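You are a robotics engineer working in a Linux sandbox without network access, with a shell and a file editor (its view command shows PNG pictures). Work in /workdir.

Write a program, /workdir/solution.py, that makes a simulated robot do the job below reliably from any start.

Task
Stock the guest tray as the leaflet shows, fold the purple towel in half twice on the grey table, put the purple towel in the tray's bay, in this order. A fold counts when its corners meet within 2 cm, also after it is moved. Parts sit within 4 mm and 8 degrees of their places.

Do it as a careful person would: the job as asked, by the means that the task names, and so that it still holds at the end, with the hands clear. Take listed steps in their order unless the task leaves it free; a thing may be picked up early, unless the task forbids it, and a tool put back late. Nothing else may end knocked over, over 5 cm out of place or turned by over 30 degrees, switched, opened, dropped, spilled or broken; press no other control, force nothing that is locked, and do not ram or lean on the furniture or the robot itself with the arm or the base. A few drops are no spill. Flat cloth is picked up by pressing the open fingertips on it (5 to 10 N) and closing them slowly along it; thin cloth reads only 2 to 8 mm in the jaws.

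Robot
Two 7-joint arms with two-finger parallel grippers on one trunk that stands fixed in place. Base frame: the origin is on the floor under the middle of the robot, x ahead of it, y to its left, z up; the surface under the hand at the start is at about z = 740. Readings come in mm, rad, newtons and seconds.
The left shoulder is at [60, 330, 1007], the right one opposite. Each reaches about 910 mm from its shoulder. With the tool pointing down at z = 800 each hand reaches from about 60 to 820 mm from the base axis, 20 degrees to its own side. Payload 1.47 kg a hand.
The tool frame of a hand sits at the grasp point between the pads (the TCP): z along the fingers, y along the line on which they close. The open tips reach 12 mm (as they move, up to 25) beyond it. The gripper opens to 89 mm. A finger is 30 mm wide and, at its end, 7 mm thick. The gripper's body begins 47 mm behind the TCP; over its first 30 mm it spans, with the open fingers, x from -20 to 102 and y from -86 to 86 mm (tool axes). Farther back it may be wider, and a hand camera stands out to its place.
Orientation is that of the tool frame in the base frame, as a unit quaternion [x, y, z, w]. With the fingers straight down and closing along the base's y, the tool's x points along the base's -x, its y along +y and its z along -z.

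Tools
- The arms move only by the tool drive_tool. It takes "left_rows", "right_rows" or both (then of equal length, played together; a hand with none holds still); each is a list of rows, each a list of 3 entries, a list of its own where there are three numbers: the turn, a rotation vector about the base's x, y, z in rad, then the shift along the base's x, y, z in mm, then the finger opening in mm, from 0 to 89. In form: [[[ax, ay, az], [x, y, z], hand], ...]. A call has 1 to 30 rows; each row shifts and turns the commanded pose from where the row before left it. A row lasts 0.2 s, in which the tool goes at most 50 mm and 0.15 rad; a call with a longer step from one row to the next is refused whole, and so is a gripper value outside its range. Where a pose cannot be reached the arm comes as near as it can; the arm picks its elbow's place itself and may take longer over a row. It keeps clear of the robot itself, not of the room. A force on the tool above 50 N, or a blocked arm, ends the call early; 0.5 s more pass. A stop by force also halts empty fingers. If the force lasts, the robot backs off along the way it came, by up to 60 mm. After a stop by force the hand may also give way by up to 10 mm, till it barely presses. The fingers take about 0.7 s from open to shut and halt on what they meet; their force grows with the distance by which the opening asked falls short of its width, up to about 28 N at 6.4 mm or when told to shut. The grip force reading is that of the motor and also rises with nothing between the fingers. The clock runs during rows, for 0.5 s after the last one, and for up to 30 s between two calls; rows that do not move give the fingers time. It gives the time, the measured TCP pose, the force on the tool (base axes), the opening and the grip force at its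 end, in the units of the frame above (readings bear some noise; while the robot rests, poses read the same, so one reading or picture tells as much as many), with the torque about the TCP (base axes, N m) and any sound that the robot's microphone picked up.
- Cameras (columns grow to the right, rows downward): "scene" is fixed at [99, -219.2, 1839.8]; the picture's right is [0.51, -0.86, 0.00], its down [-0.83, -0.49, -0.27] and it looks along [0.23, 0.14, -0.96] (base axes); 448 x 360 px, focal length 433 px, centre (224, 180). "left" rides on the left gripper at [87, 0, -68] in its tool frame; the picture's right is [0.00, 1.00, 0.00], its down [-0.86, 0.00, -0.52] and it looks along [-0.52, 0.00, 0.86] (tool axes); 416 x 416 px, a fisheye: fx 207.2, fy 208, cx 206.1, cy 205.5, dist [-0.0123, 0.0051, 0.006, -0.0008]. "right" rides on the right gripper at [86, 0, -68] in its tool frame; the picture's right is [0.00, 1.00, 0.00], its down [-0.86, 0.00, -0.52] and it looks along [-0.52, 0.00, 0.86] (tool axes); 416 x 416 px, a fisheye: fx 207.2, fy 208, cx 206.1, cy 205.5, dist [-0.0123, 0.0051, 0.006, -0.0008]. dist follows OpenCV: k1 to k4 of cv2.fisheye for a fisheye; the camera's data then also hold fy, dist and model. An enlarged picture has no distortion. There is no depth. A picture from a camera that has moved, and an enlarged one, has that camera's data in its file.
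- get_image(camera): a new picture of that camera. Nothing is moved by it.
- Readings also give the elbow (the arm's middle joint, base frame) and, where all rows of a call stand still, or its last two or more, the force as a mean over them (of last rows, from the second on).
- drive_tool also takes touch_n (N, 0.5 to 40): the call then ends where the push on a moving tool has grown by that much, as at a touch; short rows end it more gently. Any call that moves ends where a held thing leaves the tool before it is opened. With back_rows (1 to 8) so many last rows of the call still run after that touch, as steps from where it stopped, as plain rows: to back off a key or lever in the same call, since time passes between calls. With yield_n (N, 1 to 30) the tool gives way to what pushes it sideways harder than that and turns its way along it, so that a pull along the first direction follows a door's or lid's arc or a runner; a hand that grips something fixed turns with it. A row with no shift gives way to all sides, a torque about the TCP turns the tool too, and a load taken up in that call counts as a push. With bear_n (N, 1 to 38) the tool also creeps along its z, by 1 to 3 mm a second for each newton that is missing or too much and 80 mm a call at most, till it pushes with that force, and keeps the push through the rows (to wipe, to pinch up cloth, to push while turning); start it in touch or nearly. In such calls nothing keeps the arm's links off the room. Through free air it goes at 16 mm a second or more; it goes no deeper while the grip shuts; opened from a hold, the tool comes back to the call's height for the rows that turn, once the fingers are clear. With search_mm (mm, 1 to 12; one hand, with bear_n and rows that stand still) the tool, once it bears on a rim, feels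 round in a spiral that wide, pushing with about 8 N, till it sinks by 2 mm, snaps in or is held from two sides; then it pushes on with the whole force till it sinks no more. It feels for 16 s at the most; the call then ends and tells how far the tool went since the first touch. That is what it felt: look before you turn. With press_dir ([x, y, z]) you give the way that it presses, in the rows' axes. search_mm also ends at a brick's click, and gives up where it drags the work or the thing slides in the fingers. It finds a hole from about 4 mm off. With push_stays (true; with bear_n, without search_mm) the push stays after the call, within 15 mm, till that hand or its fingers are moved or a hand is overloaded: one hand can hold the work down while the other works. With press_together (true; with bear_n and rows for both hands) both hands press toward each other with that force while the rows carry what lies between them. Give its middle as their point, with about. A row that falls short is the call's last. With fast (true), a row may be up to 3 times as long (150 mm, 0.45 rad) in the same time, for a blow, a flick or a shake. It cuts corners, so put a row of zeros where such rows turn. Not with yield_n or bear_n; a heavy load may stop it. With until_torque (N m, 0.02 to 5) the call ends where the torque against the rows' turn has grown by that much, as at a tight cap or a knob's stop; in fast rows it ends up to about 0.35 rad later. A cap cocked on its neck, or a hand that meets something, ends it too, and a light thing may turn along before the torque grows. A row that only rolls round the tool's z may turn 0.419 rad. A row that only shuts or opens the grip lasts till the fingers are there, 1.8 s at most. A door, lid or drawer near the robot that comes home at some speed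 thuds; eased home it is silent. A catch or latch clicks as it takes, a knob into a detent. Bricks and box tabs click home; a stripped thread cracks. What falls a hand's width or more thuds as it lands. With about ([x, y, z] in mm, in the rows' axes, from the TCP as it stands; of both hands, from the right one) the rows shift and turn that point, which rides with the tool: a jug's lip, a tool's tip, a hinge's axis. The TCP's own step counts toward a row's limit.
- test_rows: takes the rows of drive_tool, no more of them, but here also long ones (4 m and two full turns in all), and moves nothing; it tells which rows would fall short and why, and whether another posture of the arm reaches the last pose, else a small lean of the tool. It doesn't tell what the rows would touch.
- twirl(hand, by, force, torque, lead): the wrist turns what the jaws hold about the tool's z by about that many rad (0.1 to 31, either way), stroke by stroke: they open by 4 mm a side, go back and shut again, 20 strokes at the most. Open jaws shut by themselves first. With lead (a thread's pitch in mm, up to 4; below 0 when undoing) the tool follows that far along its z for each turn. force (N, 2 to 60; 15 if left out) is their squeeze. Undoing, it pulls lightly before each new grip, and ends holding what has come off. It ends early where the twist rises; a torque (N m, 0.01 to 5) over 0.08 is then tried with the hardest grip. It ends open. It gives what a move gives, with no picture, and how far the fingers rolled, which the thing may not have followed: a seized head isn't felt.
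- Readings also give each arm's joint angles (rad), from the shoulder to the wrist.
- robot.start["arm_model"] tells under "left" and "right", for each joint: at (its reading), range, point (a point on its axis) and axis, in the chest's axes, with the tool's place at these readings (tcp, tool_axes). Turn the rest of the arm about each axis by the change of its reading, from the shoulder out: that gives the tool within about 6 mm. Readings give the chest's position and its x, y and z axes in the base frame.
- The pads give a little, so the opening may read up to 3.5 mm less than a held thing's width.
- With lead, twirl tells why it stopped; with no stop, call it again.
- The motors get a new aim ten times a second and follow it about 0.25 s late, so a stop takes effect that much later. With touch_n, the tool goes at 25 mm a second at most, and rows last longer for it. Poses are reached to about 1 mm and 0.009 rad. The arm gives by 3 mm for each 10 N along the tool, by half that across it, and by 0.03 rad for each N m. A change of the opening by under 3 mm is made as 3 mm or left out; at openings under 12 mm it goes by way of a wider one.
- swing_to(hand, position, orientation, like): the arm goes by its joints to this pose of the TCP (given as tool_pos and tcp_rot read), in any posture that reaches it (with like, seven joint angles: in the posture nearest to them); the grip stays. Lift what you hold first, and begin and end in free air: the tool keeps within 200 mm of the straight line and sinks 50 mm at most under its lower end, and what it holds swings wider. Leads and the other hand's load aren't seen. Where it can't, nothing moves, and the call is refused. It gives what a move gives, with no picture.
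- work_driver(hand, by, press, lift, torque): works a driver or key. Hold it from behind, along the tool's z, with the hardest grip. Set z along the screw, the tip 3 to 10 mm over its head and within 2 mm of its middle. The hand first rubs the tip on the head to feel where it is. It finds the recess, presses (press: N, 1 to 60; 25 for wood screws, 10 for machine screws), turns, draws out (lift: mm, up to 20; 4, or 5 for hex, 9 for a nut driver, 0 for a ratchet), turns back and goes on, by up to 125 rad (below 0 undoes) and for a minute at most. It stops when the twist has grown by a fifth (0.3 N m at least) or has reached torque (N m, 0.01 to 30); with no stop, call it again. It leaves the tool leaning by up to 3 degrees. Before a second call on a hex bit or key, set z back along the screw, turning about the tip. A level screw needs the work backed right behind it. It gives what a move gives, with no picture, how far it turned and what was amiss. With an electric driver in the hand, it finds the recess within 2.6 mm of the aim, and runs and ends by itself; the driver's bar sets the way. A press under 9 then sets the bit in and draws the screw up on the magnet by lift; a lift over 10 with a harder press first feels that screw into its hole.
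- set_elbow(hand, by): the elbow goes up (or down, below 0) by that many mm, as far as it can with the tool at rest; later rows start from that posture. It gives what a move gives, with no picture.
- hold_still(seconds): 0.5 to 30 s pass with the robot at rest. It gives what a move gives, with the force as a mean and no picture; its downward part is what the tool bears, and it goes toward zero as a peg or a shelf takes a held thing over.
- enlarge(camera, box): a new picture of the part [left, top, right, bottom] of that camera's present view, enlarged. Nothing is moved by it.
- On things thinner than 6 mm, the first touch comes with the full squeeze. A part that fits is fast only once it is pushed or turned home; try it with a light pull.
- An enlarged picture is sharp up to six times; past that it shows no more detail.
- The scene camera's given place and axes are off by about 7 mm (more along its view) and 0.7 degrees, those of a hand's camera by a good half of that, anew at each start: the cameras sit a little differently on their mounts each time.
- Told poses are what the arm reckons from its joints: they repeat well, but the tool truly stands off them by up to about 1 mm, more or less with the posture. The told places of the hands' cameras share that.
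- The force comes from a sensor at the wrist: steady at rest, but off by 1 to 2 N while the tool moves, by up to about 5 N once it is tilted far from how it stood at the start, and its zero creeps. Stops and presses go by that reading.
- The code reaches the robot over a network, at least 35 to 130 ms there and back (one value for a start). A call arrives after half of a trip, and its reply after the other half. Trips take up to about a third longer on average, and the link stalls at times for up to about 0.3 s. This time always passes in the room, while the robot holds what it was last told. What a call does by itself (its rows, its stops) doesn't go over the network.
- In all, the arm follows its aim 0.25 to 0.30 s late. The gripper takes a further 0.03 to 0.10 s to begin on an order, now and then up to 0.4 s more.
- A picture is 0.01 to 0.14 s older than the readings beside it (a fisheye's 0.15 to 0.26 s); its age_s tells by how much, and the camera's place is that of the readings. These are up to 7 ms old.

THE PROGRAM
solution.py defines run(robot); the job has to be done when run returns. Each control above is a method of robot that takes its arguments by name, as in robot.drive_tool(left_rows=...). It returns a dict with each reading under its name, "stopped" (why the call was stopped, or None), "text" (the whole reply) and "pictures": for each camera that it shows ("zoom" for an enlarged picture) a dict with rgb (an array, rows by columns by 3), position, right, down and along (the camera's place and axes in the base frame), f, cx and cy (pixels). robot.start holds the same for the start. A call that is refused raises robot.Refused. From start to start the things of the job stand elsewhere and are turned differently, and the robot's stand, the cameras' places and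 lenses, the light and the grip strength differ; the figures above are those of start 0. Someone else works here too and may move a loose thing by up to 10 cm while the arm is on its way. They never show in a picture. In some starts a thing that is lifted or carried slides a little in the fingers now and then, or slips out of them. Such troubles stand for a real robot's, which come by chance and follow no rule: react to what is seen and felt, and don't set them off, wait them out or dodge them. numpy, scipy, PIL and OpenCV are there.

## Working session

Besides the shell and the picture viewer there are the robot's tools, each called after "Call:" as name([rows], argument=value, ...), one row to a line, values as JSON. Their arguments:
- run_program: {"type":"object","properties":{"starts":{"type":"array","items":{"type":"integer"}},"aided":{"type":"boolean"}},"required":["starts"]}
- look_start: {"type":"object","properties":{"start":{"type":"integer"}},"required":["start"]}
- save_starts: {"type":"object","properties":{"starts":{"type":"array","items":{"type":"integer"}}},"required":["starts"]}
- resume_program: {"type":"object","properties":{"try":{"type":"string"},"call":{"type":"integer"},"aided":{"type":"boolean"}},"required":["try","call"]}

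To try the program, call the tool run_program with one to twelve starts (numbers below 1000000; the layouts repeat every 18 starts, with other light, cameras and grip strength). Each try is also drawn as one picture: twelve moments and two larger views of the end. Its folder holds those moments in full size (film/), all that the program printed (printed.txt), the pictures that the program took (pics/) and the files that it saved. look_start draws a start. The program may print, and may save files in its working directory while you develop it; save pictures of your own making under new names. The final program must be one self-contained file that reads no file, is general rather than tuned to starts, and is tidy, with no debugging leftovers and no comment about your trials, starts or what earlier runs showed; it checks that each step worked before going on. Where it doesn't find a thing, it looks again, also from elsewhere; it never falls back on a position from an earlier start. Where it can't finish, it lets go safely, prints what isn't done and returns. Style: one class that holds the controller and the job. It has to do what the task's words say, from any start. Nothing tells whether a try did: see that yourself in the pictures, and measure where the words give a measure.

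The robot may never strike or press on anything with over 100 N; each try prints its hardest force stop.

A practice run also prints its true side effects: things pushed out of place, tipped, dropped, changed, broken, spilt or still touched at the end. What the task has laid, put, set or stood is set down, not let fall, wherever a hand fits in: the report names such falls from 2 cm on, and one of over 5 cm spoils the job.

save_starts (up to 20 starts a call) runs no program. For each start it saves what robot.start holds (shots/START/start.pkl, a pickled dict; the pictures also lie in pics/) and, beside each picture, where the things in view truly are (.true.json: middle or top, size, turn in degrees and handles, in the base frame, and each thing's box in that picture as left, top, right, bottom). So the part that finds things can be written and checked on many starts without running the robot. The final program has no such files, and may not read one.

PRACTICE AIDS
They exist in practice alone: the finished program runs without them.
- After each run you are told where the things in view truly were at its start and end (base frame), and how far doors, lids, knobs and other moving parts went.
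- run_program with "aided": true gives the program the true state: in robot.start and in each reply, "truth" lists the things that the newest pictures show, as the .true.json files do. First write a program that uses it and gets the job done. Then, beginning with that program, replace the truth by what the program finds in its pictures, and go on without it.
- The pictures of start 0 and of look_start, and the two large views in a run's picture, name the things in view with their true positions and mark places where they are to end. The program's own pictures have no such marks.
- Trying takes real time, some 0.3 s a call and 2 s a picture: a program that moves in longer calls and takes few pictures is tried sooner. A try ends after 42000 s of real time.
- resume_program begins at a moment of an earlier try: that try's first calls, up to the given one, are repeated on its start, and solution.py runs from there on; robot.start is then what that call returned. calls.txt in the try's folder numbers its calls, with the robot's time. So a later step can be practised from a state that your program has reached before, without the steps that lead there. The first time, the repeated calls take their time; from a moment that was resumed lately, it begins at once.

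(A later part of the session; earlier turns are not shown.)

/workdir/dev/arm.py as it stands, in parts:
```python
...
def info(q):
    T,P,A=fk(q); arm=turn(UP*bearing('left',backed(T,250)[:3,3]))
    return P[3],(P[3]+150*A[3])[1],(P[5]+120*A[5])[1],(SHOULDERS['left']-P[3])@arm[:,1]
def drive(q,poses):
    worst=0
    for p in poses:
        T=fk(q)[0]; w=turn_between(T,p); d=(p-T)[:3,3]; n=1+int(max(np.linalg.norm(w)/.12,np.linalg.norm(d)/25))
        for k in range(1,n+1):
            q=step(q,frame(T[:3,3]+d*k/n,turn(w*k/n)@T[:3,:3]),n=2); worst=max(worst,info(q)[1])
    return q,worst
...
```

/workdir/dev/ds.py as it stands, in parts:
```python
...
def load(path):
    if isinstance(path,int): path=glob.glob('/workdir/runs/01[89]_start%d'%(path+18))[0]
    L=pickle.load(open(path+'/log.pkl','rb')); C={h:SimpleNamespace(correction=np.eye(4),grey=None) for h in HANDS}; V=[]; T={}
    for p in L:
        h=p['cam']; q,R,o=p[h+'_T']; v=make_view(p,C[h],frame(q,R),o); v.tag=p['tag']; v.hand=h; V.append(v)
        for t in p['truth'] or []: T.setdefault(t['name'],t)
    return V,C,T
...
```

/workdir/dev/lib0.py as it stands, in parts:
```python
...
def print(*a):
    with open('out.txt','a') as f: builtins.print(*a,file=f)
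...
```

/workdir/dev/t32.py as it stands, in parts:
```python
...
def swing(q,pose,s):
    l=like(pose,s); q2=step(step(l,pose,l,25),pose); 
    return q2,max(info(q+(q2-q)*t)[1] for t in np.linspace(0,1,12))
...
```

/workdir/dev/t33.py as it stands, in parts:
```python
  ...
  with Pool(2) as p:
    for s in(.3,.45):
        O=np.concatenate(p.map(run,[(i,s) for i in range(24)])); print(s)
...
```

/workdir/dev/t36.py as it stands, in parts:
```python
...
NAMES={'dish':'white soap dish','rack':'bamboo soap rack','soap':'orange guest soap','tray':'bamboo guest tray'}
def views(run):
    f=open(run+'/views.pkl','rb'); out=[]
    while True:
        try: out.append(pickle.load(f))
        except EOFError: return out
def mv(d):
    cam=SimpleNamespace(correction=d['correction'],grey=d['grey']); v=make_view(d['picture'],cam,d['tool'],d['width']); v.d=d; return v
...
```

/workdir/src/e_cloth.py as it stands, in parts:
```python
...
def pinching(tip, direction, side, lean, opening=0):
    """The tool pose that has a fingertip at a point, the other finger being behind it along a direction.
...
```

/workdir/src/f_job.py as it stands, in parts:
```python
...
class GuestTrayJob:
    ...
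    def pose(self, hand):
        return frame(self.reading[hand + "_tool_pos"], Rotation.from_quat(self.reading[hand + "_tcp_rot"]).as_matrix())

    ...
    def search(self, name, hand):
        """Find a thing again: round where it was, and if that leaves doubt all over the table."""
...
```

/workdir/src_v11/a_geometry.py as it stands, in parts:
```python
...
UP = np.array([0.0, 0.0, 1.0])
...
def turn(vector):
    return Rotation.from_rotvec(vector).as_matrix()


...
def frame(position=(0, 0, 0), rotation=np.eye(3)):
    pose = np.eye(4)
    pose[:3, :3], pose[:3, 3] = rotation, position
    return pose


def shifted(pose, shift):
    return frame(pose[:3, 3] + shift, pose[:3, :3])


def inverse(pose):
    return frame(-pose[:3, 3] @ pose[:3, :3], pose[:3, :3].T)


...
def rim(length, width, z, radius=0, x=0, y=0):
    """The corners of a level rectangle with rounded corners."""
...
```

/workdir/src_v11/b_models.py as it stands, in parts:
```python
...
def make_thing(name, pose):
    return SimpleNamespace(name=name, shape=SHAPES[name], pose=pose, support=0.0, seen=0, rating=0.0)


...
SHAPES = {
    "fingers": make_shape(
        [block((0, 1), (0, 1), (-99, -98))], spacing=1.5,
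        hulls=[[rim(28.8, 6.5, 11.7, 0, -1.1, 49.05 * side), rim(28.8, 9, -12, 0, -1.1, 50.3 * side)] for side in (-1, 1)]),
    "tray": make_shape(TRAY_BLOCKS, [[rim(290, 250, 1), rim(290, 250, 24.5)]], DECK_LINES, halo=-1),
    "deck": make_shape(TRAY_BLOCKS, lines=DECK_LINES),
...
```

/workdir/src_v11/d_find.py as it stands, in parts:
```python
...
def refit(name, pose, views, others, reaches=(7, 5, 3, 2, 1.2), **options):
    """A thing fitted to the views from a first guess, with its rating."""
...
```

```bash
cd /workdir; cat dev/t32.py | head -30; python3 - <<'E'
import json,glob,pickle
for n in range(18):
    f=glob.glob('shots/%d/pics/*scene*.true.json'%n)[0]; T=json.load(open(f)); T=T['things'] if isinstance(T,dict) else T
    t=[x for x in T if x['name']=='purple towel'][0]; print(n,[[round(v) for v in c[:2]] for c in t['own_corners']])
print(pickle.load(open('shots/3/start.pkl','rb'))['arm_model']['left']['range'])
E
```

```text
exec(open('/workdir/dev/arm.py').read())
import sys
from multiprocessing import Pool
def like(pose,s):
    st=np.clip((np.linalg.norm((backed(pose,250)[:3,3]-SHOULDERS['left'])[:2])-360)/200,-.5,1.3); b=bearing('left',pose[:3,3]); sw=posture('left',pose)[1]
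    if not s: st=max(st,0); return np.array([-b-.8,1.2*st-.4,.8,2.3-.9*st,.15-.6*st,1.2,sw])
    f=0.75*st-.25; q3=np.arctan2(s,-f)
    return np.array([-b-q3,-np.hypot(f,s),q3,2.3-.9*st,s,1.2,sw])
def swing(q,pose,s):
    l=like(pose,s); q2=step(step(l,pose,l,25),pose); 
    return q2,max(info(q+(q2-q)*t)[1] for t in np.linspace(0,1,12))
def run(a):
    seed,s,thr=a; r=np.random.default_rng(seed); wall=r.choice([468,516,564,612,664]); park=pointing_down((300,min(480,wall-130),1040),np.radians(60))
    q,_=swing(np.zeros(7),park,s); out=[]; n=0; lo=[]
    for k in range(6):
        seq=[at(r.uniform(270,500),r.uniform(150,wall-110),830,r.uniform(-2.3,2.3)),at(r.uniform(330,500),r.uniform(-100,150),800,r.uniform(-2.3,2.3)),park] if k<5 else [pointing_down((r.uniform(340,500),r.uniform(50,200),935),np.pi/2),park]
        for g in seq:
            w=0; ok=info(q)[3]>thr if s else (info(q)[3]>45 or q[1]>0 and q[2]>.6)
            if not ok: q,w=drive(q,[shifted(raised(fk(q)[0]),UP*30)]); q,w2=swing(q,fk(q)[0],s); w=max(w,w2); n+=1
            q,w2=drive(q,route('left',fk(q)[0],g)); out.append([max(w,w2),info(q)[3],*q,info(q)[0][1],info(q)[0][2]])
    return np.array(out),n
if __name__=='__main__':
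  with Pool(8) as p:
    for s,thr in((0,0),(.4,60),(.55,70),(.55,110),(.7,70),(.7,120)):
        R=p.map(run,[(i,s,thr) for i in range(24)]); O=np.concatenate([r[0] for r in R])
        print(s,thr,'bulge',np.percentile(O[:,0],[50,90,99,100]).round(),'tuck',np.percentile(O[:,1],[0,5,50,95,100]).round(),'swings',np.mean([r[1] for r in R]),'\n   qmin',O[:,2:].min(0),'\n   qmax',O[:,2:].max(0))
0 [[256, 148], [248, -98], [592, -106], [603, 136]]
1 [[322, 28], [315, -220], [658, -226], [666, 15]]
2 [[235, 36], [236, -212], [579, -209], [584, 32]]
3 [[267, 177], [273, -70], [614, -57], [612, 184]]
4 [[270, 164], [216, -76], [547, -149], [596, 85]]
5 [[326, 116], [327, -131], [666, -126], [667, 115]]
6 [[302, -15], [283, -262], [625, -286], [649, -46]]
7 [[262, 184], [212, -58], [550, -120], [599, 117]]
8 [[326, 119], [325, -129], [665, -127], [668, 114]]
9 [[321, 145], [286, -99], [625, -142], [659, 97]]
10 [[269, 100], [257, -147], [598, -162], [613, 79]]
11 [[276, 76], [282, -172], [618, -161], [618, 80]]
12 [[266, 75], [266, -173], [608, -169], [612, 72]]
13 [[276, 173], [279, -75], [617, -68], [618, 173]]
14 [[271, 98], [259, -150], [602, -163], [616, 77]]
15 [[268, 132], [287, -113], [614, -101], [613, 140]]
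16 [[274, 96], [265, -152], [607, -162], [617, 79]]
17 [[314, 37], [318, -211], [660, -202], [661, 38]]
[[-3.05433, 3.05433], [-2.02458, 2.05949], [-3.05433, 3.05433], [-0.05236, 3.15905], [-3.05433, 3.05433], [-1.65806, 3.10669], [-3.05433, 3.05433]]
```

```bash
cd /workdir; cat > dev/t40.py <<'E'
exec(open('/workdir/dev/t32.py').read().split('def run')[0])
for s in(0,.45,.6,.75,.9):
  print('s',s)
  for wall,far,near in((612,(568,111),(299,136)),(516,(631,-10),(365,16)),(664,(577,159),(310,165)),(564,(561,60),(313,152)),(564,(624,72),(364,133)),(468,(614,-71),(345,-27)),(564,(578,54),(312,88))):
    a=pinching(np.r_[far,749],-np.eye(3)[0],-1,0,45); q,_=swing(np.zeros(7),shifted(a,UP*150),s); q,w=drive(q,[a]); q0=q
    S,E=np.r_[far,745.],np.r_[near,757.]
    q,w=drive(q,[pinching(S+(E-S)*(1-np.cos(t))/2+UP*95*np.sin(t),-np.eye(3)[0],-1,-.1*t/np.pi) for t in np.linspace(0,np.pi,11)[1:]]); print('  ',q0,q,np.r_[info(q)].round(),round(w-wall))
E
python3 dev/t40.py
```

```text
s 0
   [-0.25  0.77  0.75  1.76 -0.66  0.88  2.38] [-0.35 -0.37  1.25  2.86  0.69  0.43  1.82] [  -8.  253. 1286.  343.  271.  103.] -127
   [ 0.12  1.13  0.76  1.08 -0.74  1.18  2.4 ] [-0.21  0.39  1.    2.39 -0.75  0.59  2.96] [ 204.  315. 1267.  419.  113.  -98.] -82
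   [-0.33  0.74  0.74  1.8  -0.65  0.86  2.29] [-0.39 -0.4   1.21  2.88  0.75  0.44  1.68] [ -10.  248. 1285.  347.  293.  107.] -159
   [-0.15  0.83  0.77  1.68 -0.7   0.93  2.47] [-0.42 -0.36  1.25  2.85  0.7   0.43  1.75] [  -0.  249. 1287.  346.  284.  101.] -91
   [-0.13  1.    0.8   1.39 -0.76  1.07  2.38] [-1.15  0.03  1.72  2.71 -0.24  0.36  2.36] [ 108.  310. 1300.  436.  272.  -11.] -64
   [ 0.29  1.21  0.72  0.9  -0.71  1.24  2.43] [-0.03  0.43  0.93  2.31 -0.76  0.64  3.05] [ 212.  292. 1260.  384.   59. -101.] -70
   [-0.14  0.9   0.8   1.59 -0.74  0.98  2.47] [-1.2   0.08  1.95  2.74 -0.39  0.39  2.67] [ 107.  317. 1301.  427.  210.  -26.] -79
s 0.45
   [-2.2  -0.72  2.5   1.77  0.56  0.84  1.61] [-1.76  0.21  2.37  2.87 -0.55  0.39  2.69] [  91.  360. 1301.  481.  256.  -43.] -89
   [-2.33 -1.06  2.62  1.1   0.5   1.11  1.87] [-1.59 -0.26  2.45  2.43  0.21  0.45  2.26] [  96.  216. 1279.  311.  157.   49.] -167
   [-2.26 -0.7   2.49  1.81  0.57  0.83  1.51] [-1.88  0.25  2.37  2.9  -0.6   0.39  2.62] [  84.  375. 1300.  504.  291.  -50.] -120
   [-2.16 -0.75  2.53  1.7   0.54  0.86  1.71] [-1.8   0.21  2.33  2.87 -0.56  0.39  2.63] [  91.  364. 1301.  491.  277.  -46.] -38
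   [-2.34 -0.9   2.6   1.41  0.51  0.98  1.71] [-1.75  0.01  2.33  2.71 -0.17  0.35  2.31] [ 104.  303. 1300.  428.  273.   -3.] -96
   [-2.3  -1.14  2.65  0.91  0.49  1.18  1.99] [-1.53 -0.32  2.48  2.35  0.24  0.49  2.34] [  87.  197. 1272.  280.  112.   56.] -153
   [-2.21 -0.8   2.57  1.61  0.52  0.9   1.73] [-1.61  0.05  2.38  2.74 -0.28  0.37  2.59] [  97.  307. 1301.  416.  216.  -12.] -102
s 0.6
   [-2.09 -0.79  2.36  1.76  0.7   0.9   1.53] [-1.51  0.27  2.09  2.85 -0.73  0.45  2.82] [ 109.  382. 1296.  503.  246.  -71.] -66
   [-2.26 -1.1   2.48  1.09  0.64  1.15  1.81] [-1.35 -0.34  2.23  2.42  0.42  0.48  2.11] [  73.  196. 1272.  286.  158.   79.] -190
   [-2.15 -0.77  2.34  1.79  0.71  0.88  1.43] [-0.41 -0.41  1.23  2.88  0.78  0.45  1.66] [ -13.  245. 1283.  342.  292.  112.] -247
   [-2.05 -0.82  2.39  1.68  0.68  0.92  1.63] [-1.54  0.29  2.04  2.85 -0.77  0.45  2.77] [ 109.  390. 1294.  516.  266.  -77.] -12
   [-2.25 -0.95  2.45  1.4   0.65  1.02  1.64] [-1.3   0.01  1.88  2.71 -0.2   0.35  2.33] [ 105.  305. 1300.  431.  273.   -6.] -72
   [-2.25 -1.18  2.51  0.9   0.62  1.22  1.95] [-1.32 -0.4   2.27  2.34  0.44  0.52  2.2 ] [  62.  180. 1264.  258.  115.   86.] -174
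   [-2.11 -0.86  2.42  1.59  0.66  0.95  1.66] [-1.23  0.08  1.98  2.74 -0.38  0.39  2.66] [ 106.  316. 1301.  426.  211.  -24.] -81
s 0.75
   [-2.   -0.87  2.23  1.74  0.82  0.96  1.46] [-0.45 -0.49  1.38  2.83  0.9   0.53  1.68] [ -35.  227. 1270.  309.  263.  140.] -278
   [-2.21 -1.15  2.35  1.08  0.77  1.19  1.77] [-1.16 -0.47  2.04  2.4   0.67  0.56  1.93] [  42.  170. 1257.  252.  155.  120.] -230
   [-2.06 -0.85  2.22  1.78  0.83  0.95  1.37] [-0.5  -0.52  1.35  2.86  0.96  0.54  1.54] [ -36.  220. 1266.  309.  283.  145.] -328
   [-1.96 -0.89  2.26  1.67  0.81  0.98  1.57] [-0.48 -0.42  1.32  2.84  0.81  0.47  1.67] [ -13.  235. 1280.  329.  279.  119.] -222
   [-2.18 -1.01  2.32  1.39  0.78  1.08  1.58] [-0.93 -0.26  1.64  2.69  0.52  0.4   1.81] [  54.  235. 1289.  345.  268.   81.] -211
   [-2.2  -1.22  2.38  0.89  0.75  1.25  1.91] [-1.14 -0.51  2.1   2.32  0.66  0.59  2.04] [  32.  159. 1249.  230.  114.  123.] -205
   [-2.02 -0.93  2.29  1.58  0.79  1.01  1.59] [-0.63 -0.35  1.57  2.71  0.65  0.45  1.92] [  11.  229. 1283.  313.  227.  105.] -225
s 0.9
   [-1.93 -0.95  2.12  1.73  0.94  1.03  1.41] [-0.52 -0.69  1.47  2.8   1.11  0.69  1.53] [ -74.  194. 1236.  264.  253.  191.] -328
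   [-2.16 -1.19  2.24  1.07  0.88  1.24  1.74] [-1.04 -0.64  1.91  2.37  0.9   0.68  1.77] [   7.  142. 1231.  214.  149.  165.] -273
   [-1.99 -0.94  2.11  1.77  0.94  1.02  1.31] [-0.57 -0.71  1.44  2.83  1.14  0.71  1.42] [ -69.  185. 1233.  262.  272.  193.] -386
   [-1.9  -0.97  2.14  1.66  0.93  1.05  1.51] [-0.57 -0.61  1.45  2.81  1.05  0.62  1.5 ] [ -49.  198. 1251.  280.  267.  171.] -272
   [-2.12 -1.07  2.21  1.38  0.89  1.14  1.54] [-0.91 -0.51  1.66  2.65  0.92  0.56  1.52] [  11.  181. 1260.  276.  249.  150.] -276
   [-2.17 -1.26  2.26  0.88  0.86  1.29  1.88] [-1.02 -0.67  1.96  2.29  0.88  0.7   1.9 ] [  -2.  137. 1225.  200.  111.  163.] -240
   [-1.96 -1.    2.17  1.57  0.91  1.08  1.54] [-0.65 -0.59  1.61  2.67  0.99  0.62  1.69] [ -40.  188. 1249.  259.  216.  169.] -281
```

```bash
cd /workdir; sed -i 's/for s in(.3,.45):/for s in(.5,.75):/' dev/t33.py; time python3 dev/t33.py
```

```text
0.5
   bulge [246.92 264.28 299.48 364.56 417.03 517.43 565.07]
   tuck [ 52.05  66.78  88.49 123.86 128.8  164.04 179.03]
   low [-36.38  -5.82  20.45  30.    94.15  94.15  94.15]
   ygrow [ 0.    0.    0.    0.    0.   10.04 16.74]
   wristgrow [0.   0.   0.   0.   0.   5.64 7.17]
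   wristwall [-375.89 -359.72 -234.31 -119.99  -48.58  -35.28   13.73]
   gripwall [-441.51 -404.13 -253.05  -74.89  -34.17  -19.66   23.99]
   leaflet [50. 50. 50. 50. 50. 50. 50.]
   err [0. 0. 0. 0. 0. 0. 0.]
   q1 [-2.7  -2.48 -1.84 -1.24 -0.62 -0.33 -0.02]
   q2 [-0.94 -0.93 -0.85 -0.59 -0.27 -0.12  0.33]
   q3 [0.34 0.37 0.41 1.16 2.25 2.49 2.57]
   q4 [1.21 1.65 2.03 2.4  2.74 2.98 3.08]
   q5 [0.04 0.29 0.3  0.45 0.67 0.86 1.78]
   q6 [-0.07  0.08  0.57  0.86  1.5   1.54  1.54]
   q7 [-2.89 -2.76 -2.1   0.12  1.65  2.08  2.3 ]
0.75
   bulge [206.9  228.37 256.18 305.95 349.2  408.05 554.61]
   tuck [ 71.03 107.99 132.53 165.28 171.29 202.64 222.36]
   low [-54.36  12.41  27.04  30.    94.15  94.15  94.15]
   ygrow [ 0.    0.    0.    0.    0.    8.6  12.02]
   wristgrow [ 0.    0.    0.    0.    0.    6.46 45.69]
   wristwall [-389.21 -369.2  -252.39 -136.78  -66.55  -46.81  -38.64]
   gripwall [-441.5  -404.12 -253.05  -75.73  -34.17  -25.49   23.99]
   leaflet [50. 50. 50. 50. 50. 50. 50.]
   err [0. 0. 0. 0. 0. 0. 0.]
   q1 [-2.61 -2.38 -1.74 -1.39 -0.8  -0.54 -0.24]
   q2 [-1.02 -0.99 -0.92 -0.73 -0.47 -0.35 -0.01]
   q3 [0.47 0.47 0.52 1.38 2.06 2.25 2.35]
   q4 [1.2  1.63 2.   2.39 2.71 2.95 3.05]
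   q5 [0.39 0.39 0.4  0.75 0.85 1.05 1.67]
   q6 [-0.03  0.34  0.7   0.97  1.56  1.59  1.59]
   q7 [-3.05 -2.96 -2.29 -0.    1.51  1.93  2.15]
real	0m28.967s
user	0m53.880s
sys	0m0.618s
```

```bash
cd /workdir; ls runs | sed 's/_start.*//' | uniq -c | tail -25 | tr '\n' ' '; for f in runs/0[456]*/out.txt; do awk -v f=$f '/^ *stock /{n=$2} /FEEL/{print f,n,$0}' $f | cut -c1-170; done | tail -40
```

```text
      1 038       1 039      12 040      12 041       1 042       1 043       1 044       1 045      12 046       1 047       1 048       1 049       1 050       1 051       1 052      12 053      12 054      12 055      12 056       1 057      12 058      12 059       1 060      12 061       3 062 runs/056_start1/out.txt mug     FEEL [  0.7   0.7 -14.5] None clock: 429.5 left_tool_pos: [299.9, 385.0, 1040.4] left_tcp_rot: [0.867, 0.498, -0.001, 0.0] left_ft_force: 
runs/056_start12/out.txt dish     FEEL [-4.8  0.1 -6.4] None clock: 133.4 left_tool_pos: [300.5, 434.6, 1041.4] left_tcp_rot: [0.867, 0.499, 0.001, -0.002] left_ft_force:
runs/056_start12/out.txt mug     FEEL [ -4.7  -3.  -17.1] stopped in row 2 (right hand): it sank and bears again, or is held from two sides; the commanded pose is now the
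runs/056_start15/out.txt dish     FEEL [-1.5  1.  -7.2] None clock: 137.2 left_tool_pos: [299.8, 480.0, 1040.4] left_tcp_rot: [0.866, 0.5, 0.0, 0.0] left_ft_force: [-0.3,
runs/056_start4/out.txt dish     FEEL [-9.3 -2.5 -5.7] None clock: 135.2 left_tool_pos: [300.4, 433.8, 1041.1] left_tcp_rot: [0.868, 0.497, 0.001, 0.001] left_ft_force: [
runs/061_start14/out.txt dish     FEEL [-2.   0.6 -5.7] stopped in row 2 (right hand): it sank and bears again, or is held from two sides; the commanded pose is now the m
runs/061_start15/out.txt dish     FEEL [-7.9 -1.2 -6.6] None clock: 136.9 left_tool_pos: [300.3, 480.0, 1039.9] left_tcp_rot: [0.865, 0.501, 0.0, -0.002] left_ft_force: [
runs/061_start9/out.txt dish     FEEL [-1.2 -0.8 -5.6] None clock: 145.4 left_tool_pos: [301.0, 433.3, 1040.7] left_tcp_rot: [0.866, 0.5, -0.001, 0.0] left_ft_force: [-0.
```

```bash
cd /workdir; awk '/^ *stock dish/,/^ *stock mug/' runs/061_start8/out.txt | cut -c1-170 | head -120
```

```text
stock dish [t30 c23 cpu46]
   plan dish left [405.  45. 753.] cost 4.1 w56/16 lean/swivel [0.  0.9 0.  1. ]
 pick  [t65 c25 cpu48]
    pic13 dish [385.9 450.7 758. ] yaw 73 r0.66 err [-1.1 -1.3  0. ] tilt 0/0 yaw 0.5
     touch False [-0.7  0.6  0.6] [2.  4.  2.1] F [0.1, -0.3, 0.2]
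    grip 46 -> 55.9 22N [385.2 451.3 779.7] F [0.5, 0.0, 0.3]
 put False [t74 c31 cpu49]
    pic14 dish [404.4  44.2 773.2] yaw 15 r0.69 err [-1.6 -0.8  1.2] tilt 1/1 yaw 0.3
    hold change [-0.3  0.4 -0.1] [-0.2 -0.4 -0.3]
     servo False [-0.2  0.4 -0.2] [ 1.8 -5.1 -0.7] F [0.3, -0.1, -0.5]
      stop: stopped in row 10 (left hand): the force on the tool changed by as muc
     touch True [0.5 0.3 7.5] [ 1.8 -5.1 -0.7] F [0.0, -0.3, 1.8]
    grip 64 -> 64.5 0N [405.2  45.6 775.1] F [0.0, -0.4, 0.1]
    grip 89 -> 88.8 0N [405.1  45.5 834.7] F [0.2, 0.0, 0.1]
    pic15 dish [405.8  45.2 754.9] yaw 15 r0.83 err [-1.2 -0.8  0.9] tilt 0/0 yaw 0.5
    misfit [300.5  13.1  82.5] False
   plan dish right direct cost 0.2 w56/16 lean/swivel [ 0.  -0.6  0.  -1.4]
 pick  [t94 c42 cpu53]
    pic16 dish [406.9  46.3 754.6] yaw 14 r0.77 err [-0.1  0.3  0.6] tilt 0/0 yaw 0.5
     touch False [-0.4  0.2 -0.6] [-2.2 -5.5  0.2] F [0.1, 0.3, 0.2]
    grip 46 -> 55.9 22N [406.7  46.5 775.1] F [0.3, -0.2, 0.6]
 put True [t106 c48 cpu54]
    pic17 dish [ 518.3 -232.4  788.1] yaw -68 r0.65 err [0.3 0.6 0.1] tilt 0/0 yaw -0.0
    pic18 tray [ 471.  -346.6  740. ] yaw 112 r0.71 err [-1.  -0.6] tilt 0/0 yaw -0.2
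    hold change [-0.3 -0.  -0.1] [-0.2 -0.1  0.2]
     servo False [-0.7  0.1 -0.6] [-0.6  1.4  2.4] F [-0.1, 0.8, -0.7]
     servo False [0.5 0.2 0.4] [-0.6  1.4 -7.5] F [0.0, 0.6, -1.1]
      stop: stopped in row 9 (right hand): the force on the tool changed by as muc
     touch True [0.1 0.2 2.9] [ 7.1 -1.4 -0.3] F [1.2, 1.1, -1.5]
    grip 64 -> 64.5 0N [ 518.  -234.4  790.1] F [-0.1, 0.6, -0.2]
    grip 89 -> 88.8 0N [ 517.2 -234.2  850.6] F [0.1, 0.6, -0.2]
    pic20 tray [ 471.2 -346.7  740. ] yaw 112 r0.77 err [-0.8 -0.7] tilt 0/0 yaw -0.2
    pic20 dish [ 518.4 -233.8  768.6] yaw -68 r0.78 err [ 0.4 -0.8  0.6] tilt 1/0 yaw 0.1
    misfit [0.3 0.6 0.6] True
stock rack [t120 c60 cpu56]
   plan rack left [405.   45.  748.5] cost 4.3 w44/16 lean/swivel [0.  1.5 0.  1. ]
 pick  [t126 c62 cpu57]
    pic21 rack [447.  343.9 753.5] yaw 90 r0.70 err [-1.  -1.1  0.5] tilt 0/0 yaw 0.1
     touch False [-0.1  0.3 -0.4] [ 0.  -2.8  1.8] F [-0.3, -0.3, 0.1]
    grip 34 -> 44.0 23N [446.9 344.2 774.4] F [-0.3, -0.4, 0.1]
 put False [t137 c68 cpu58]
    pic22 rack [404.6  44.2 770.1] yaw 15 r0.70 err [-1.4  0.2  1.1] tilt 0/0 yaw 0.0
    hold change [-0.   0.3 -1.6] [ 0.  -0.4 -0.1]
     servo False [ 0.6 -0.1  0.1] [ 5.8 -2.5  0.8] F [-0.1, -0.1, 0.1]
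      stop: stopped in row 10 (left hand): the force on the tool changed by as muc
     touch True [ 1.1 -0.4  7.7] [ 3.8 -2.8 -1.2] F [0.4, -0.9, 1.9]
    grip 52 -> 52.4 0N [405.4  45.2 769.3] F [0.1, -0.3, -0.1]
    grip 89 -> 88.8 0N [404.9  45.5 829.1] F [-0.1, -0.3, -0.2]
    pic23 rack [406.4  44.4 750.5] yaw 15 r0.77 err [-0.6 -0.6  0.5] tilt 0/0 yaw -0.3
    misfit [299.7  16.   82.9] False
   plan rack right direct cost 0.2 w70/16 lean/swivel [0.  1.  0.  0.2]
 pick  [t157 c79 cpu61]
    pic24 rack [407.6  44.1 748.5] yaw 15 r0.63 err [ 0.6 -0.9 -1.5] tilt 0/0 yaw -0.4
     touch False [-0.2 -0.6  0.7] [-1.6  1.2 -4.1] F [0.2, 0.5, -0.2]
    grip 60 -> 69.9 23N [407.4  43.5 765.3] F [0.2, 0.6, -0.1]
 put True [t168 c85 cpu62]
    pic25 rack [ 516.2 -234.8  797.3] yaw -69 r0.39 err [-2.8 -0.8 -1.7] tilt 1/0 yaw 0.5
    pic26 tray [ 469.8 -347.3  740. ] yaw 112 r0.71 err [-2.2 -1.3] tilt 0/0 yaw -0.3
    hold change [-2.1 -0.3  1.3] [-0.2 -0.3  0.1]
     servo False [-0.2  0.4 -0. ] [-0.3 -0.1  5.1] F [0.2, 0.4, 0.2]
     touch False [ 0.6 -0.2 -0.6] [ 1.7  0.3 -7.1] F [0.2, 0.4, -0.3]
    grip 78 -> 77.5 0N [ 519.5 -234.1  796.9] F [0.1, 0.4, 0.0]
    grip 89 -> 88.3 0N [ 519.4 -234.2  857.1] F [0.3, 0.5, -0.4]
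    pic28 tray [ 470.7 -347.1  740. ] yaw 112 r0.62 err [-1.3 -1.1] tilt 0/0 yaw 0.2
    pic28 rack [ 520.7 -233.7  768. ] yaw -67 r0.68 err [0.7 0.3 1. ] tilt 2/0 yaw -0.4
    misfit [3.6 1.6 2. ] False
   plan rack right direct cost 10.1 w44/10 lean/swivel [0.2 1.8 0.2 1.8]
 pick  [t180 c97 cpu64]
    pic29 rack [ 520.4 -232.4  769. ] yaw -67 r0.73 err [0.4 1.6 2. ] tilt 0/0 yaw -0.3
      stop: stopped in row 10 (right hand): the force on the tool changed by as mu
     touch True [-0.1  1.1  7.1] [-3.4 -2.1  2.5] F [0.5, 0.0, 0.6]
  !! TROUBLE RuntimeError('the fingers met something at the rack')
 let_go right [t191 c101 cpu65]
 search rack right [t192 c102 cpu65]
    pic32 rack [ 520.9 -233.3  767.8] yaw -67 r0.57 err [0.9 0.7 0.8] tilt 1/0 yaw -0.3
   plan rack right direct cost 9.7 w44/10 lean/swivel [0.4 1.7 0.4 1.7]
 pick  [t202 c109 cpu69]
    pic33 rack [ 520.4 -231.4  769. ] yaw -67 r0.72 err [0.4 2.6 2. ] tilt 0/0 yaw -0.4
      stop: stopped in row 11 (right hand): the force on the tool changed by as mu
     touch True [-1.4  3.4  9. ] [4.7 2.5 0.4] F [0.8, 0.0, 1.1]
  !! TROUBLE RuntimeError('the fingers met something at the rack')
 let_go right [t217 c113 cpu69]
 search rack right [t218 c114 cpu69]
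    pic36 rack [ 521.1 -233.6  767.2] yaw -67 r0.57 err [0.1 0.4 0.2] tilt 1/0 yaw -0.2
   plan rack right direct cost 12.7 w30/4 lean/swivel [0.  0.2 0.  0.2]
 pick  [t228 c121 cpu73]
    pic37 rack [ 521.9 -233.4  769. ] yaw -67 r0.63 err [0.9 0.6 2. ] tilt 0/0 yaw -0.3
     touch False [ 0.  -0.2 -0. ] [-6.3  0.8 -1.5] F [0.1, 0.2, -0.1]
    grip 20 -> 30.0 20N [ 521.9 -233.5  794.8] F [0.0, 0.2, 0.5]
      stop: stopped in row 2 (right hand): the held thing left the tool; the comma
  !! TROUBLE RuntimeError('stopped in row 2 (right hand): the held thing left the tool; the commanded pose is now the measured one')
 let_go right [t243 c127 cpu74]
 search rack right [t244 c128 cpu74]
    pic40 rack [ 521.9 -235.2  767.8] yaw -68 r0.48 err [ 0.9 -0.2  0.8] tilt 1/0 yaw -0.5
   plan rack right direct cost 10.4 w44/10 lean/swivel [0.4 1.8 0.4 1.8]
 pick  [t255 c135 cpu77]
    pic41 rack [ 521.  -233.2  769. ] yaw -67 r0.68 err [0.  1.8 2. ] tilt 0/0 yaw -0.4
      stop: stopped in row 11 (right hand): the force on the tool changed by as mu
     touch True [-0.9  3.   8.9] [-1.2  3.6 -4.1] F [0.0, -0.3, 0.9]
  !! TROUBLE RuntimeError('the fingers met something at the rack')
 let_go right [t269 c139 cpu78]
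 search rack right [t271 c140 cpu78]
    pic44 rack [ 522.1 -235.2  768.4] yaw -67 r0.52 err [ 1.1 -0.2  1.4] tilt 1/0 yaw -0.3
   plan rack right direct cost 9.7 w44/10 lean/swivel [0.4 1.7 0.4 1.7]
 pick  [t280 c147 cpu81]
    pic45 rack [ 521.2 -227.9  774.3] yaw -68 r0.70 err [0.2 7.1 7.3] tilt 2/0 yaw -0.6
   plan rack right direct cost 8.4 w70/16 lean/swivel [0.2 0.2 0.2 0.2]
 pick  [t291 c150 cpu83]
    pic46 rack [ 510.3 -229.6  767. ] yaw -67 r0.49 err [-10.7   5.4  -0. ] tilt 1/0 yaw -0.2
   plan rack right direct cost 5.6 w70/16 lean/swivel [0.  0.2 0.  0.2]
 pick  [t297 c153 cpu86]
    pic47 rack [ 509.5 -230.1  766.9] yaw -67 r0.41 err [-11.5   4.9  -0.1] tilt 2/0 yaw -0.3
      stop: stopped in row 11 (right hand): the force on the tool changed by as mu
     touch True [-0.4  0.1  4. ] [-3.3 -5.5 -6.5] F [0.2, 1.0, 1.5]
  !! TROUBLE RuntimeError('the fingers met something at the rack')
 let_go right [t306 c157 cpu86]
 search rack right [t308 c158 cpu86]
    pic50 rack [ 522.2 -235.1  769. ] yaw 112 r0.49 err [ 1.2 -0.1  2. ] tilt 0/0 yaw -0.5
   plan rack right direct cost 9.4 w44/10 lean/swivel [0.4 1.7 0.4 1.7]
 pick  [t318 c165 cpu91]
```

```bash
cd /workdir; cat dev/t36.py; echo ----; cat dev/t38.py; echo ----; cat dev/t39.py; echo; sed -n 95,197p src/c_vision.py
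```

```text
import re,glob,pickle,sys,numpy as np
exec(''.join(open(f).read() for f in sorted(glob.glob('/workdir/src/[a-e]_*.py'))))
np.set_printoptions(precision=1,suppress=True,linewidth=200)
NAMES={'dish':'white soap dish','rack':'bamboo soap rack','soap':'orange guest soap','tray':'bamboo guest tray'}
def views(run):
    f=open(run+'/views.pkl','rb'); out=[]
    while True:
        try: out.append(pickle.load(f))
        except EOFError: return out
def mv(d):
    cam=SimpleNamespace(correction=d['correction'],grey=d['grey']); v=make_view(d['picture'],cam,d['tool'],d['width']); v.d=d; return v
def cases(name,runs=('056','061')):
  for d in sorted(sum([glob.glob('/workdir/runs/%s_start*'%r) for r in runs],[])):
    L=open(d+'/out.txt').read().split('\n'); V=None
    for i,l in enumerate(L):
        if l.startswith('   plan %s right direct'%name):
            S=L[i:i+26]; j=[k for k,x in enumerate(S) if 'misfit' in x]
            if not j or any('plan' in x for x in S[1:j[0]]): continue
            S=S[:j[0]+1]; V=V or views(d); E=[(int(m.group(1)),m.group(2),np.array(m.group(3).split(),float),float(m.group(4))) for m in [re.search(r'pic(\d+) (%s|tray) \[(.*?)\] yaw (\S+)'%name,x) for x in S] if m]
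            yield d[14:].replace('_start','/'),re.search(r'w\d+',l).group(),V,E
if __name__=='__main__':
  for name in sys.argv[1:]:
    A=[]
    for tag,w,V,E in cases(name):
        P=[e for e in E if e[1]==name]; Tr=[e for e in E if e[1]=='tray']
        if len(P)!=3 or len(Tr)!=2: continue
        tr=lambda n,k: np.array(V[n]['truth'][NAMES[k]]['centre']); R=V[P[1][0]]['tool'][:3,:3]*[1,1,-1]; R0=V[P[0][0]]['tool'][:3,:3]*[1,1,-1]
        t=V[P[2][0]]['truth'][NAMES['tray']]; seat=outward(frame([*t['centre'][:2],740],turn(UP*np.radians(t['yaw']))),SEATS[name])
        est=[outward(V[min(e[0]+1,len(V)-1)]['things']['tray'],SEATS[name]) for e in Tr]
        row=np.r_[((P[0][2]-tr(P[0][0],name))@R0)[[0,2]],((P[1][2]-tr(P[1][0],name))@R)[[0,2]],((est[0]-seat)@R)[:2],((tr(P[2][0],name)-seat)@R)[:2],((P[2][2]-tr(P[2][0],name))@R)[[0,2]],((est[1]-seat)@R)[:2]]; A.append((w,row))
        print(name,tag,w,'pick xz',row[:2],'hold xz',row[2:4],'seat xy',row[4:6],'TRUE xy',row[6:8],'check xz',row[8:10],'seat',row[10:])
    for w in set(a[0] for a in A): X=np.array([a[1] for a in A if a[0]==w]); print(w,X.mean(0),X.std(0))
----
exec(open('/workdir/dev/t36.py').read().split("if __name__")[0])
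DB=[LEVEL_DOUBT,(9,9,2,1e-4,1e-4,.3),(9,9,2,.005,.005,.3),(9,9,.7,1e-4,1e-4,.3)]; ALL=[]
for n in sys.argv[1:]:
    d='/workdir/runs/061_start'+n; V=views(d); L=open(d+'/out.txt').read()
    P=[(int(a),np.array(b.split(),float)) for a,b in re.findall(r'pic(\d+) tray \[(.*?)\]',L)]; P=[p for p in P if p[0]>12]
    tr=lambda k: (lambda t:(*t['centre'][:2],t['yaw']))(V[k]['truth'][NAMES['tray']])
    last=tr(P[-4][0]); P=[p for p in P if tr(p[0])==last and V[p[0]]['tool'][2,3]<900 and V[p[0]]['hand']=='right']
    if len(P)<4: print(n,'few'); continue
    T=V[P[-1][0]+1]['things']['tray']; E=[]
    for p in P:
        g=[mv(V[k]) for k in(p[0]-1,p[0])]; o=[make_thing(a,b) for a,b in V[p[0]]['things'].items() if a in PARTS]; s=inward(T,g[0].tool[:3,3])*[1,1,0]+UP*25; row=[]
        for db in DB:
            t=refit('deck',T,g,o,doubt=db); row+=[*(inward(T,outward(t.pose,s))-s),t.rating*10]
        E.append([*row,s[1],np.degrees(heading(g[0].tool[:3,0]@T[:3,:3]))])
    E=np.array(E); k=np.arange(4*len(DB)); m=(k%4<2); E[:,:-2]-=E[:,:-2].mean(0)*m; ALL.append(E); print(n,'std',E.std(0)[:-2],'z',E.mean(0)[2:-2:4])
    if n in'7 4': print(E)
A=np.concatenate(ALL); np.set_printoptions(precision=2); print(A.std(0)); print('dish views',A[A[:,-2]<-60].mean(0),'\n',A[A[:,-2]<-60].std(0)); print('ring',A[A[:,-2]>30].mean(0))
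----
exec(open('/workdir/dev/t36.py').read().split("if __name__")[0])
V=views('/workdir/runs/061_start8'); T={n:make_thing(n,p) for n,p in V[29]['things'].items()}
for n in('dish','rack'): print(n,T[n].pose[:3,3])
oth=[t for t in T.values() if t.name!='rack']
for p in takings('right',T['rack'],oth)[:8]:
    pts=inward(T['dish'].pose,outward(p.take,gripper_points(round(p.width+p.slack)))); low=pts[pts[:,2]<10]
    print(p.width,p.slack,round(p.cost,1),len(low),low[:8].tolist() and low.round(1).tolist())

        near = (np.abs(local) < other.shape.half + 3).all(-1)
        hidden = np.zeros(near.shape, bool)
        hidden[near] = distance(other.shape.blocks, local[near]) < (-0.7 if other is thing else other.shape.halo)
        seen[seen] = ~hidden.any(1)
    return seen


def match_edges(view, thing, others, reach):
    """For each visible point of a thing's outline, the likeliest edge within reach in a picture.

    Gives the points, the growth of their image offset per mm, that offset and the edge's clearness.
    """
    points, directions = outline(thing.shape, inward(thing.pose, eye_pose(view)[:3, 3]))
    points, directions = outward(thing.pose, points), directions @ thing.pose[:3, :3].T
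    seen = in_sight(view, points, thing, others)
    if seen.sum() < 8:
        return None
    points, directions = points[seen], directions[seen]
    pixels = project(view, points)
    slopes = project(view, points[:, None] + np.eye(3)) - pixels[:, None]
    tangents = unit(np.einsum("ni,nij->nj", directions, slopes))
    normals = tangents[:, ::-1] * [-1, 1]
    growth = np.einsum("nij,nj->ni", slopes, normals)
    span = max(2.0, reach * np.median(np.linalg.norm(growth, axis=1)))
    steps = np.arange(-np.ceil(span) - 2, np.ceil(span) + 3)
    strips = [sample(view.lab, (pixels + side * tangents)[:, None] + normals[:, None] * steps[:, None])
              for side in (-1.5, 0, 1.5)]
    across = np.linalg.norm(np.gradient(sum(strips) / 3, axis=1), axis=2)
    lengthwise = np.linalg.norm(strips[2] - strips[0], axis=2) / 3
    before, middle, after = across[:, :-2], across[:, 1:-1], across[:, 2:]
    strength = np.maximum(middle - 1.5 * lengthwise[:, 1:-1], 0) ** 2
    clearness = strength / (strength + 0.8 ** 2) * ((middle >= before) & (middle > after))
    best = np.argmax(clearness * middle ** 0.3 * np.exp(-2 * (steps[1:-1] / span) ** 2), axis=1)
    before, middle, after, clearness = (v[np.arange(len(best)), best] for v in (before, middle, after, clearness))
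    offset = steps[1:-1][best] + np.clip((after - before) / (2 * (2 * middle - before - after) + 1e-6), -1, 1)
    return points, growth, offset, clearness


def fit(things, views, others=(), reaches=(5, 3, 2, 1.2, 1), doubt=FREE_DOUBT, axes=np.eye(3), camera=None):
    """Move things until their outlines lie on the edges in the views, and rate each by its support.

    doubt tells how far shift and turn, in the given axes, may depart from the first guess. With a
    camera, the place of that camera on its hand is found too.
    """
    size = 6 * len(things) + 6
    stiffness = np.diag(1 / np.r_[np.tile(doubt, len(things)), np.ones(6)] ** 2)
    frames = np.kron(np.eye(size // 3), axes)
    stiffness = frames @ stiffness @ frames.T
    if camera:
        stiffness[-6:, -6:] = camera.stiffness
    gone = np.zeros(size)
    for reach in reaches:
        equations, offsets, weights, spans = [], [], [], []
        for index, thing in enumerate(things):
            support = count = 0
            for view in views:
                matches = match_edges(view, thing, others, reach)
                if matches is None:
                    continue
                points, growth, offset, clearness = matches
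                scale = np.linalg.norm(growth, axis=1)
                noise = np.hypot(0.4, 0.2 * scale)
                rows = np.zeros((len(points), size))
                rows[:, 6 * index:6 * index + 6] = np.c_[growth, np.cross(points - thing.pose[:3, 3], growth)]
                if view.camera is camera:
                    local = growth @ view.tool[:3, :3]
                    rows[:, -6:] = -np.c_[local, np.cross(inward(view.tool, points), local)]
                equations.append(rows / noise[:, None])
                offsets.append(offset / noise)
                weights.append(clearness / 6)
                spans.append(np.maximum(1, reach * scale / noise / 3))
                support += np.sum(clearness * np.exp(-(offset / noise / 2.5) ** 2))
                count += len(points)
            thing.support, thing.seen = support / (count + 15), count
        if not equations:
            return None
        equations, offsets, weights, spans = map(np.concatenate, (equations, offsets, weights, spans))
        step = np.zeros(size)
        for tighten in (2, 1, 1, 1):
            weighted = equations.T * (weights / (1 + ((equations @ step - offsets) / spans / tighten) ** 2))
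            firmness = weighted @ equations + stiffness
            step = np.linalg.solve(firmness, weighted @ offsets - stiffness @ gone)
        gone += step
        for thing, move in zip(things, step.reshape(-1, 6)):
            thing.pose = frame(thing.pose[:3, 3] + move[:3], turn(move[3:]) @ thing.pose[:3, :3])
        if camera:
            camera.correction = frame(step[-6:-3], turn(step[-3:])) @ camera.correction
    return firmness[-6:, -6:]


def calibrate_on_fingers(views):
    """Find a camera's place from its open fingers, which alone stay dark in all its wide pictures."""
    view = SimpleNamespace(**vars(views[0]))
    camera = view.camera
    lightness = np.minimum(np.max([each.lab[..., 0] for each in views], 0), 30)
    view.lab, view.room = np.dstack([lightness] * 3), np.ones_like(view.room)
    fingers = make_thing("fingers", view.tool)
    camera.stiffness = np.diag(1 / np.array([6, 4, 6, 0.002, 0.002, 0.003]) ** 2)
    firmness = fit([fingers], [view], reaches=(14, 10, 7, 5, 3, 2, 1), doubt=[1e-4] * 3 + [1e-6] * 3, camera=camera)
    if fingers.support > 0.35:
        camera.stiffness = 4 * firmness
    else:
        camera.correction = np.eye(4)
```

```bash
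cd /workdir; cat > dev/t41.py <<'E'
exec(open('/workdir/dev/t36.py').read().split("if __name__")[0])
def notes(run):
    f=open(run+'/notes.pkl','rb'); out=[]
    while True:
        try: out.append(pickle.load(f))
        except EOFError: return out
def soap(g):
    SHAPES['soap'].hulls=[np.concatenate([rim(45+2*g+17*np.cos(a),23+2*g+17*np.cos(a),side*(5+(8+g)*np.sin(a)),0.1+8.5*np.cos(a)) for a in np.linspace(0,np.pi/2,5) for side in(-1,1)])]
name=sys.argv[1]; A=[]
for d in sorted(glob.glob('/workdir/runs/056_start*')+glob.glob('/workdir/runs/061_start*')):
    L=open(d+'/out.txt').read().split('\n'); V=views(d); N=notes(d); w=None
    for i,l in enumerate(L):
        if l.startswith('   plan '): w=l.split()[1]==name and re.search(r'w\d+',l).group(); first=True
        if w and first and 'hold change' in l:
            first=False
            n=[int(m.group(1)) for m in [re.search(r'pic(\d+) %s '%name,x) for x in L[max(0,i-3):i]] if m]
            if not n: continue
            n=n[0]; P=[x['pose'] for x in N if x['n']==n and x['name']==name][0]; v=mv(V[n]); ch=[np.array(x.split(),float) for x in re.findall(r'\[(.*?)\]',l)]
            if np.abs(ch[0]).max()>4 or np.abs(ch[1]).max()>3: continue
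            h=inverse(v.tool)@P; old=v.tool@frame(h[:3,3]-ch[0],turn(-np.radians(ch[1]))@h[:3,:3]); T=np.array(V[n]['truth'][NAMES[name]]['centre']); R=v.tool[:3,:3]*[1,1,-1]
            o=[make_thing(a,b) for a,b in V[n]['things'].items() if a!=name]; row=[*((old[:3,3]-T)@R)[[0,2]]]
            for g,dz,dp in((0,5,.2),(0,.5,.2),(0,.5,.02),(0,.2,.02),(.25,5,.2),(.25,.5,.02))[:6 if name=='soap' else 4]:
                soap(g); t=refit(name,old,[v],o,(3,2,1.2,1),doubt=(5,.6,dz,.02,dp,.02),axes=v.tool[:3,:3]); row+=[*((t.pose[:3,3]-T)@R)[[0,2]]]
            A.append((w+V[n]['hand'],row))
for w in sorted(set(a[0] for a in A)): X=np.array([a[1] for a in A if a[0]==w]); print(name,w,len(X),'\n mean',X.mean(0),'\n std ',X.std(0))
E
(python3 dev/t41.py soap > /tmp/a.txt & python3 dev/t41.py rack >/tmp/b.txt; wait; python3 dev/t41.py dish); cat /tmp/a.txt /tmp/b.txt
```

```text
dish w56left 23 
 mean [ 0.   0.6 -0.2  0.2 -0.1  0.3 -0.1  0.3  0.1  0.6] 
 std  [1.1 0.9 0.6 0.5 0.7 0.4 0.7 0.4 1.  0.9]
dish w56right 23 
 mean [0.1 0.8 0.1 0.4 0.2 0.5 0.2 0.5 0.3 0.7] 
 std  [0.6 1.  0.6 0.4 0.5 0.5 0.5 0.5 0.6 0.9]
soap w40left 4 
 mean [-0.   0.3  0.6  0.5  0.5  0.4  0.5  0.5  0.5  0.4 -0.4 -0.6  0.1  0.1] 
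 std  [0.9 0.7 0.6 0.4 0.7 0.6 0.7 0.5 0.8 0.6 0.7 0.4 0.7 0.5]
soap w40right 1 
 mean [0.5 0.2 1.2 1.2 0.6 0.4 0.7 0.5 0.6 0.3 0.2 0.1 0.3 0.2] 
 std  [0. 0. 0. 0. 0. 0. 0. 0. 0. 0. 0. 0. 0. 0.]
soap w62left 4 
 mean [ 0.3  1.   0.5  0.6  0.9  1.   0.9  1.   0.9  1.  -0.3 -0.1  0.4  0.6] 
 std  [0.7 0.6 0.9 0.4 0.7 0.6 0.7 0.4 0.7 0.6 0.9 0.5 0.7 0.4]
soap w62right 12 
 mean [0.4 1.1 0.9 1.  1.  1.1 1.  1.1 1.  1.1 0.  0.1 0.5 0.7] 
 std  [0.6 0.7 0.5 0.4 0.7 0.6 0.7 0.5 0.7 0.6 0.5 0.5 0.7 0.5]
rack w30right 2 
 mean [-0.1  1.3 -0.6  0.5 -0.2  1.   0.1  0.9  0.3  1.2] 
 std  [1.  0.6 0.2 0.3 0.4 0.5 0.1 0.5 0.1 0.6]
rack w44left 9 
 mean [ 0.2 -0.1  0.2  0.1  0.1 -0.   0.1 -0.   0.1 -0. ] 
 std  [0.9 0.6 1.  0.5 1.2 0.5 1.2 0.5 1.3 0.6]
rack w44right 14 
 mean [0.2 0.2 0.3 0.4 0.1 0.2 0.2 0.2 0.1 0.2] 
 std  [0.8 0.6 0.6 0.3 0.8 0.5 0.8 0.5 0.9 0.6]
rack w70left 9 
 mean [ 0.   0.5 -0.4 -0.7  0.6  0.3  0.6  0.3  0.9  0.4] 
 std  [1.3 0.8 1.7 1.3 1.4 0.7 1.5 0.7 1.8 0.8]
rack w70right 9 
 mean [ 0.5  0.4 -1.3 -1.1  0.3  0.3  0.3  0.3  0.5  0.4] 
 std  [1.4 1.7 1.3 1.1 1.5 1.4 1.7 1.4 2.  1.7]
```

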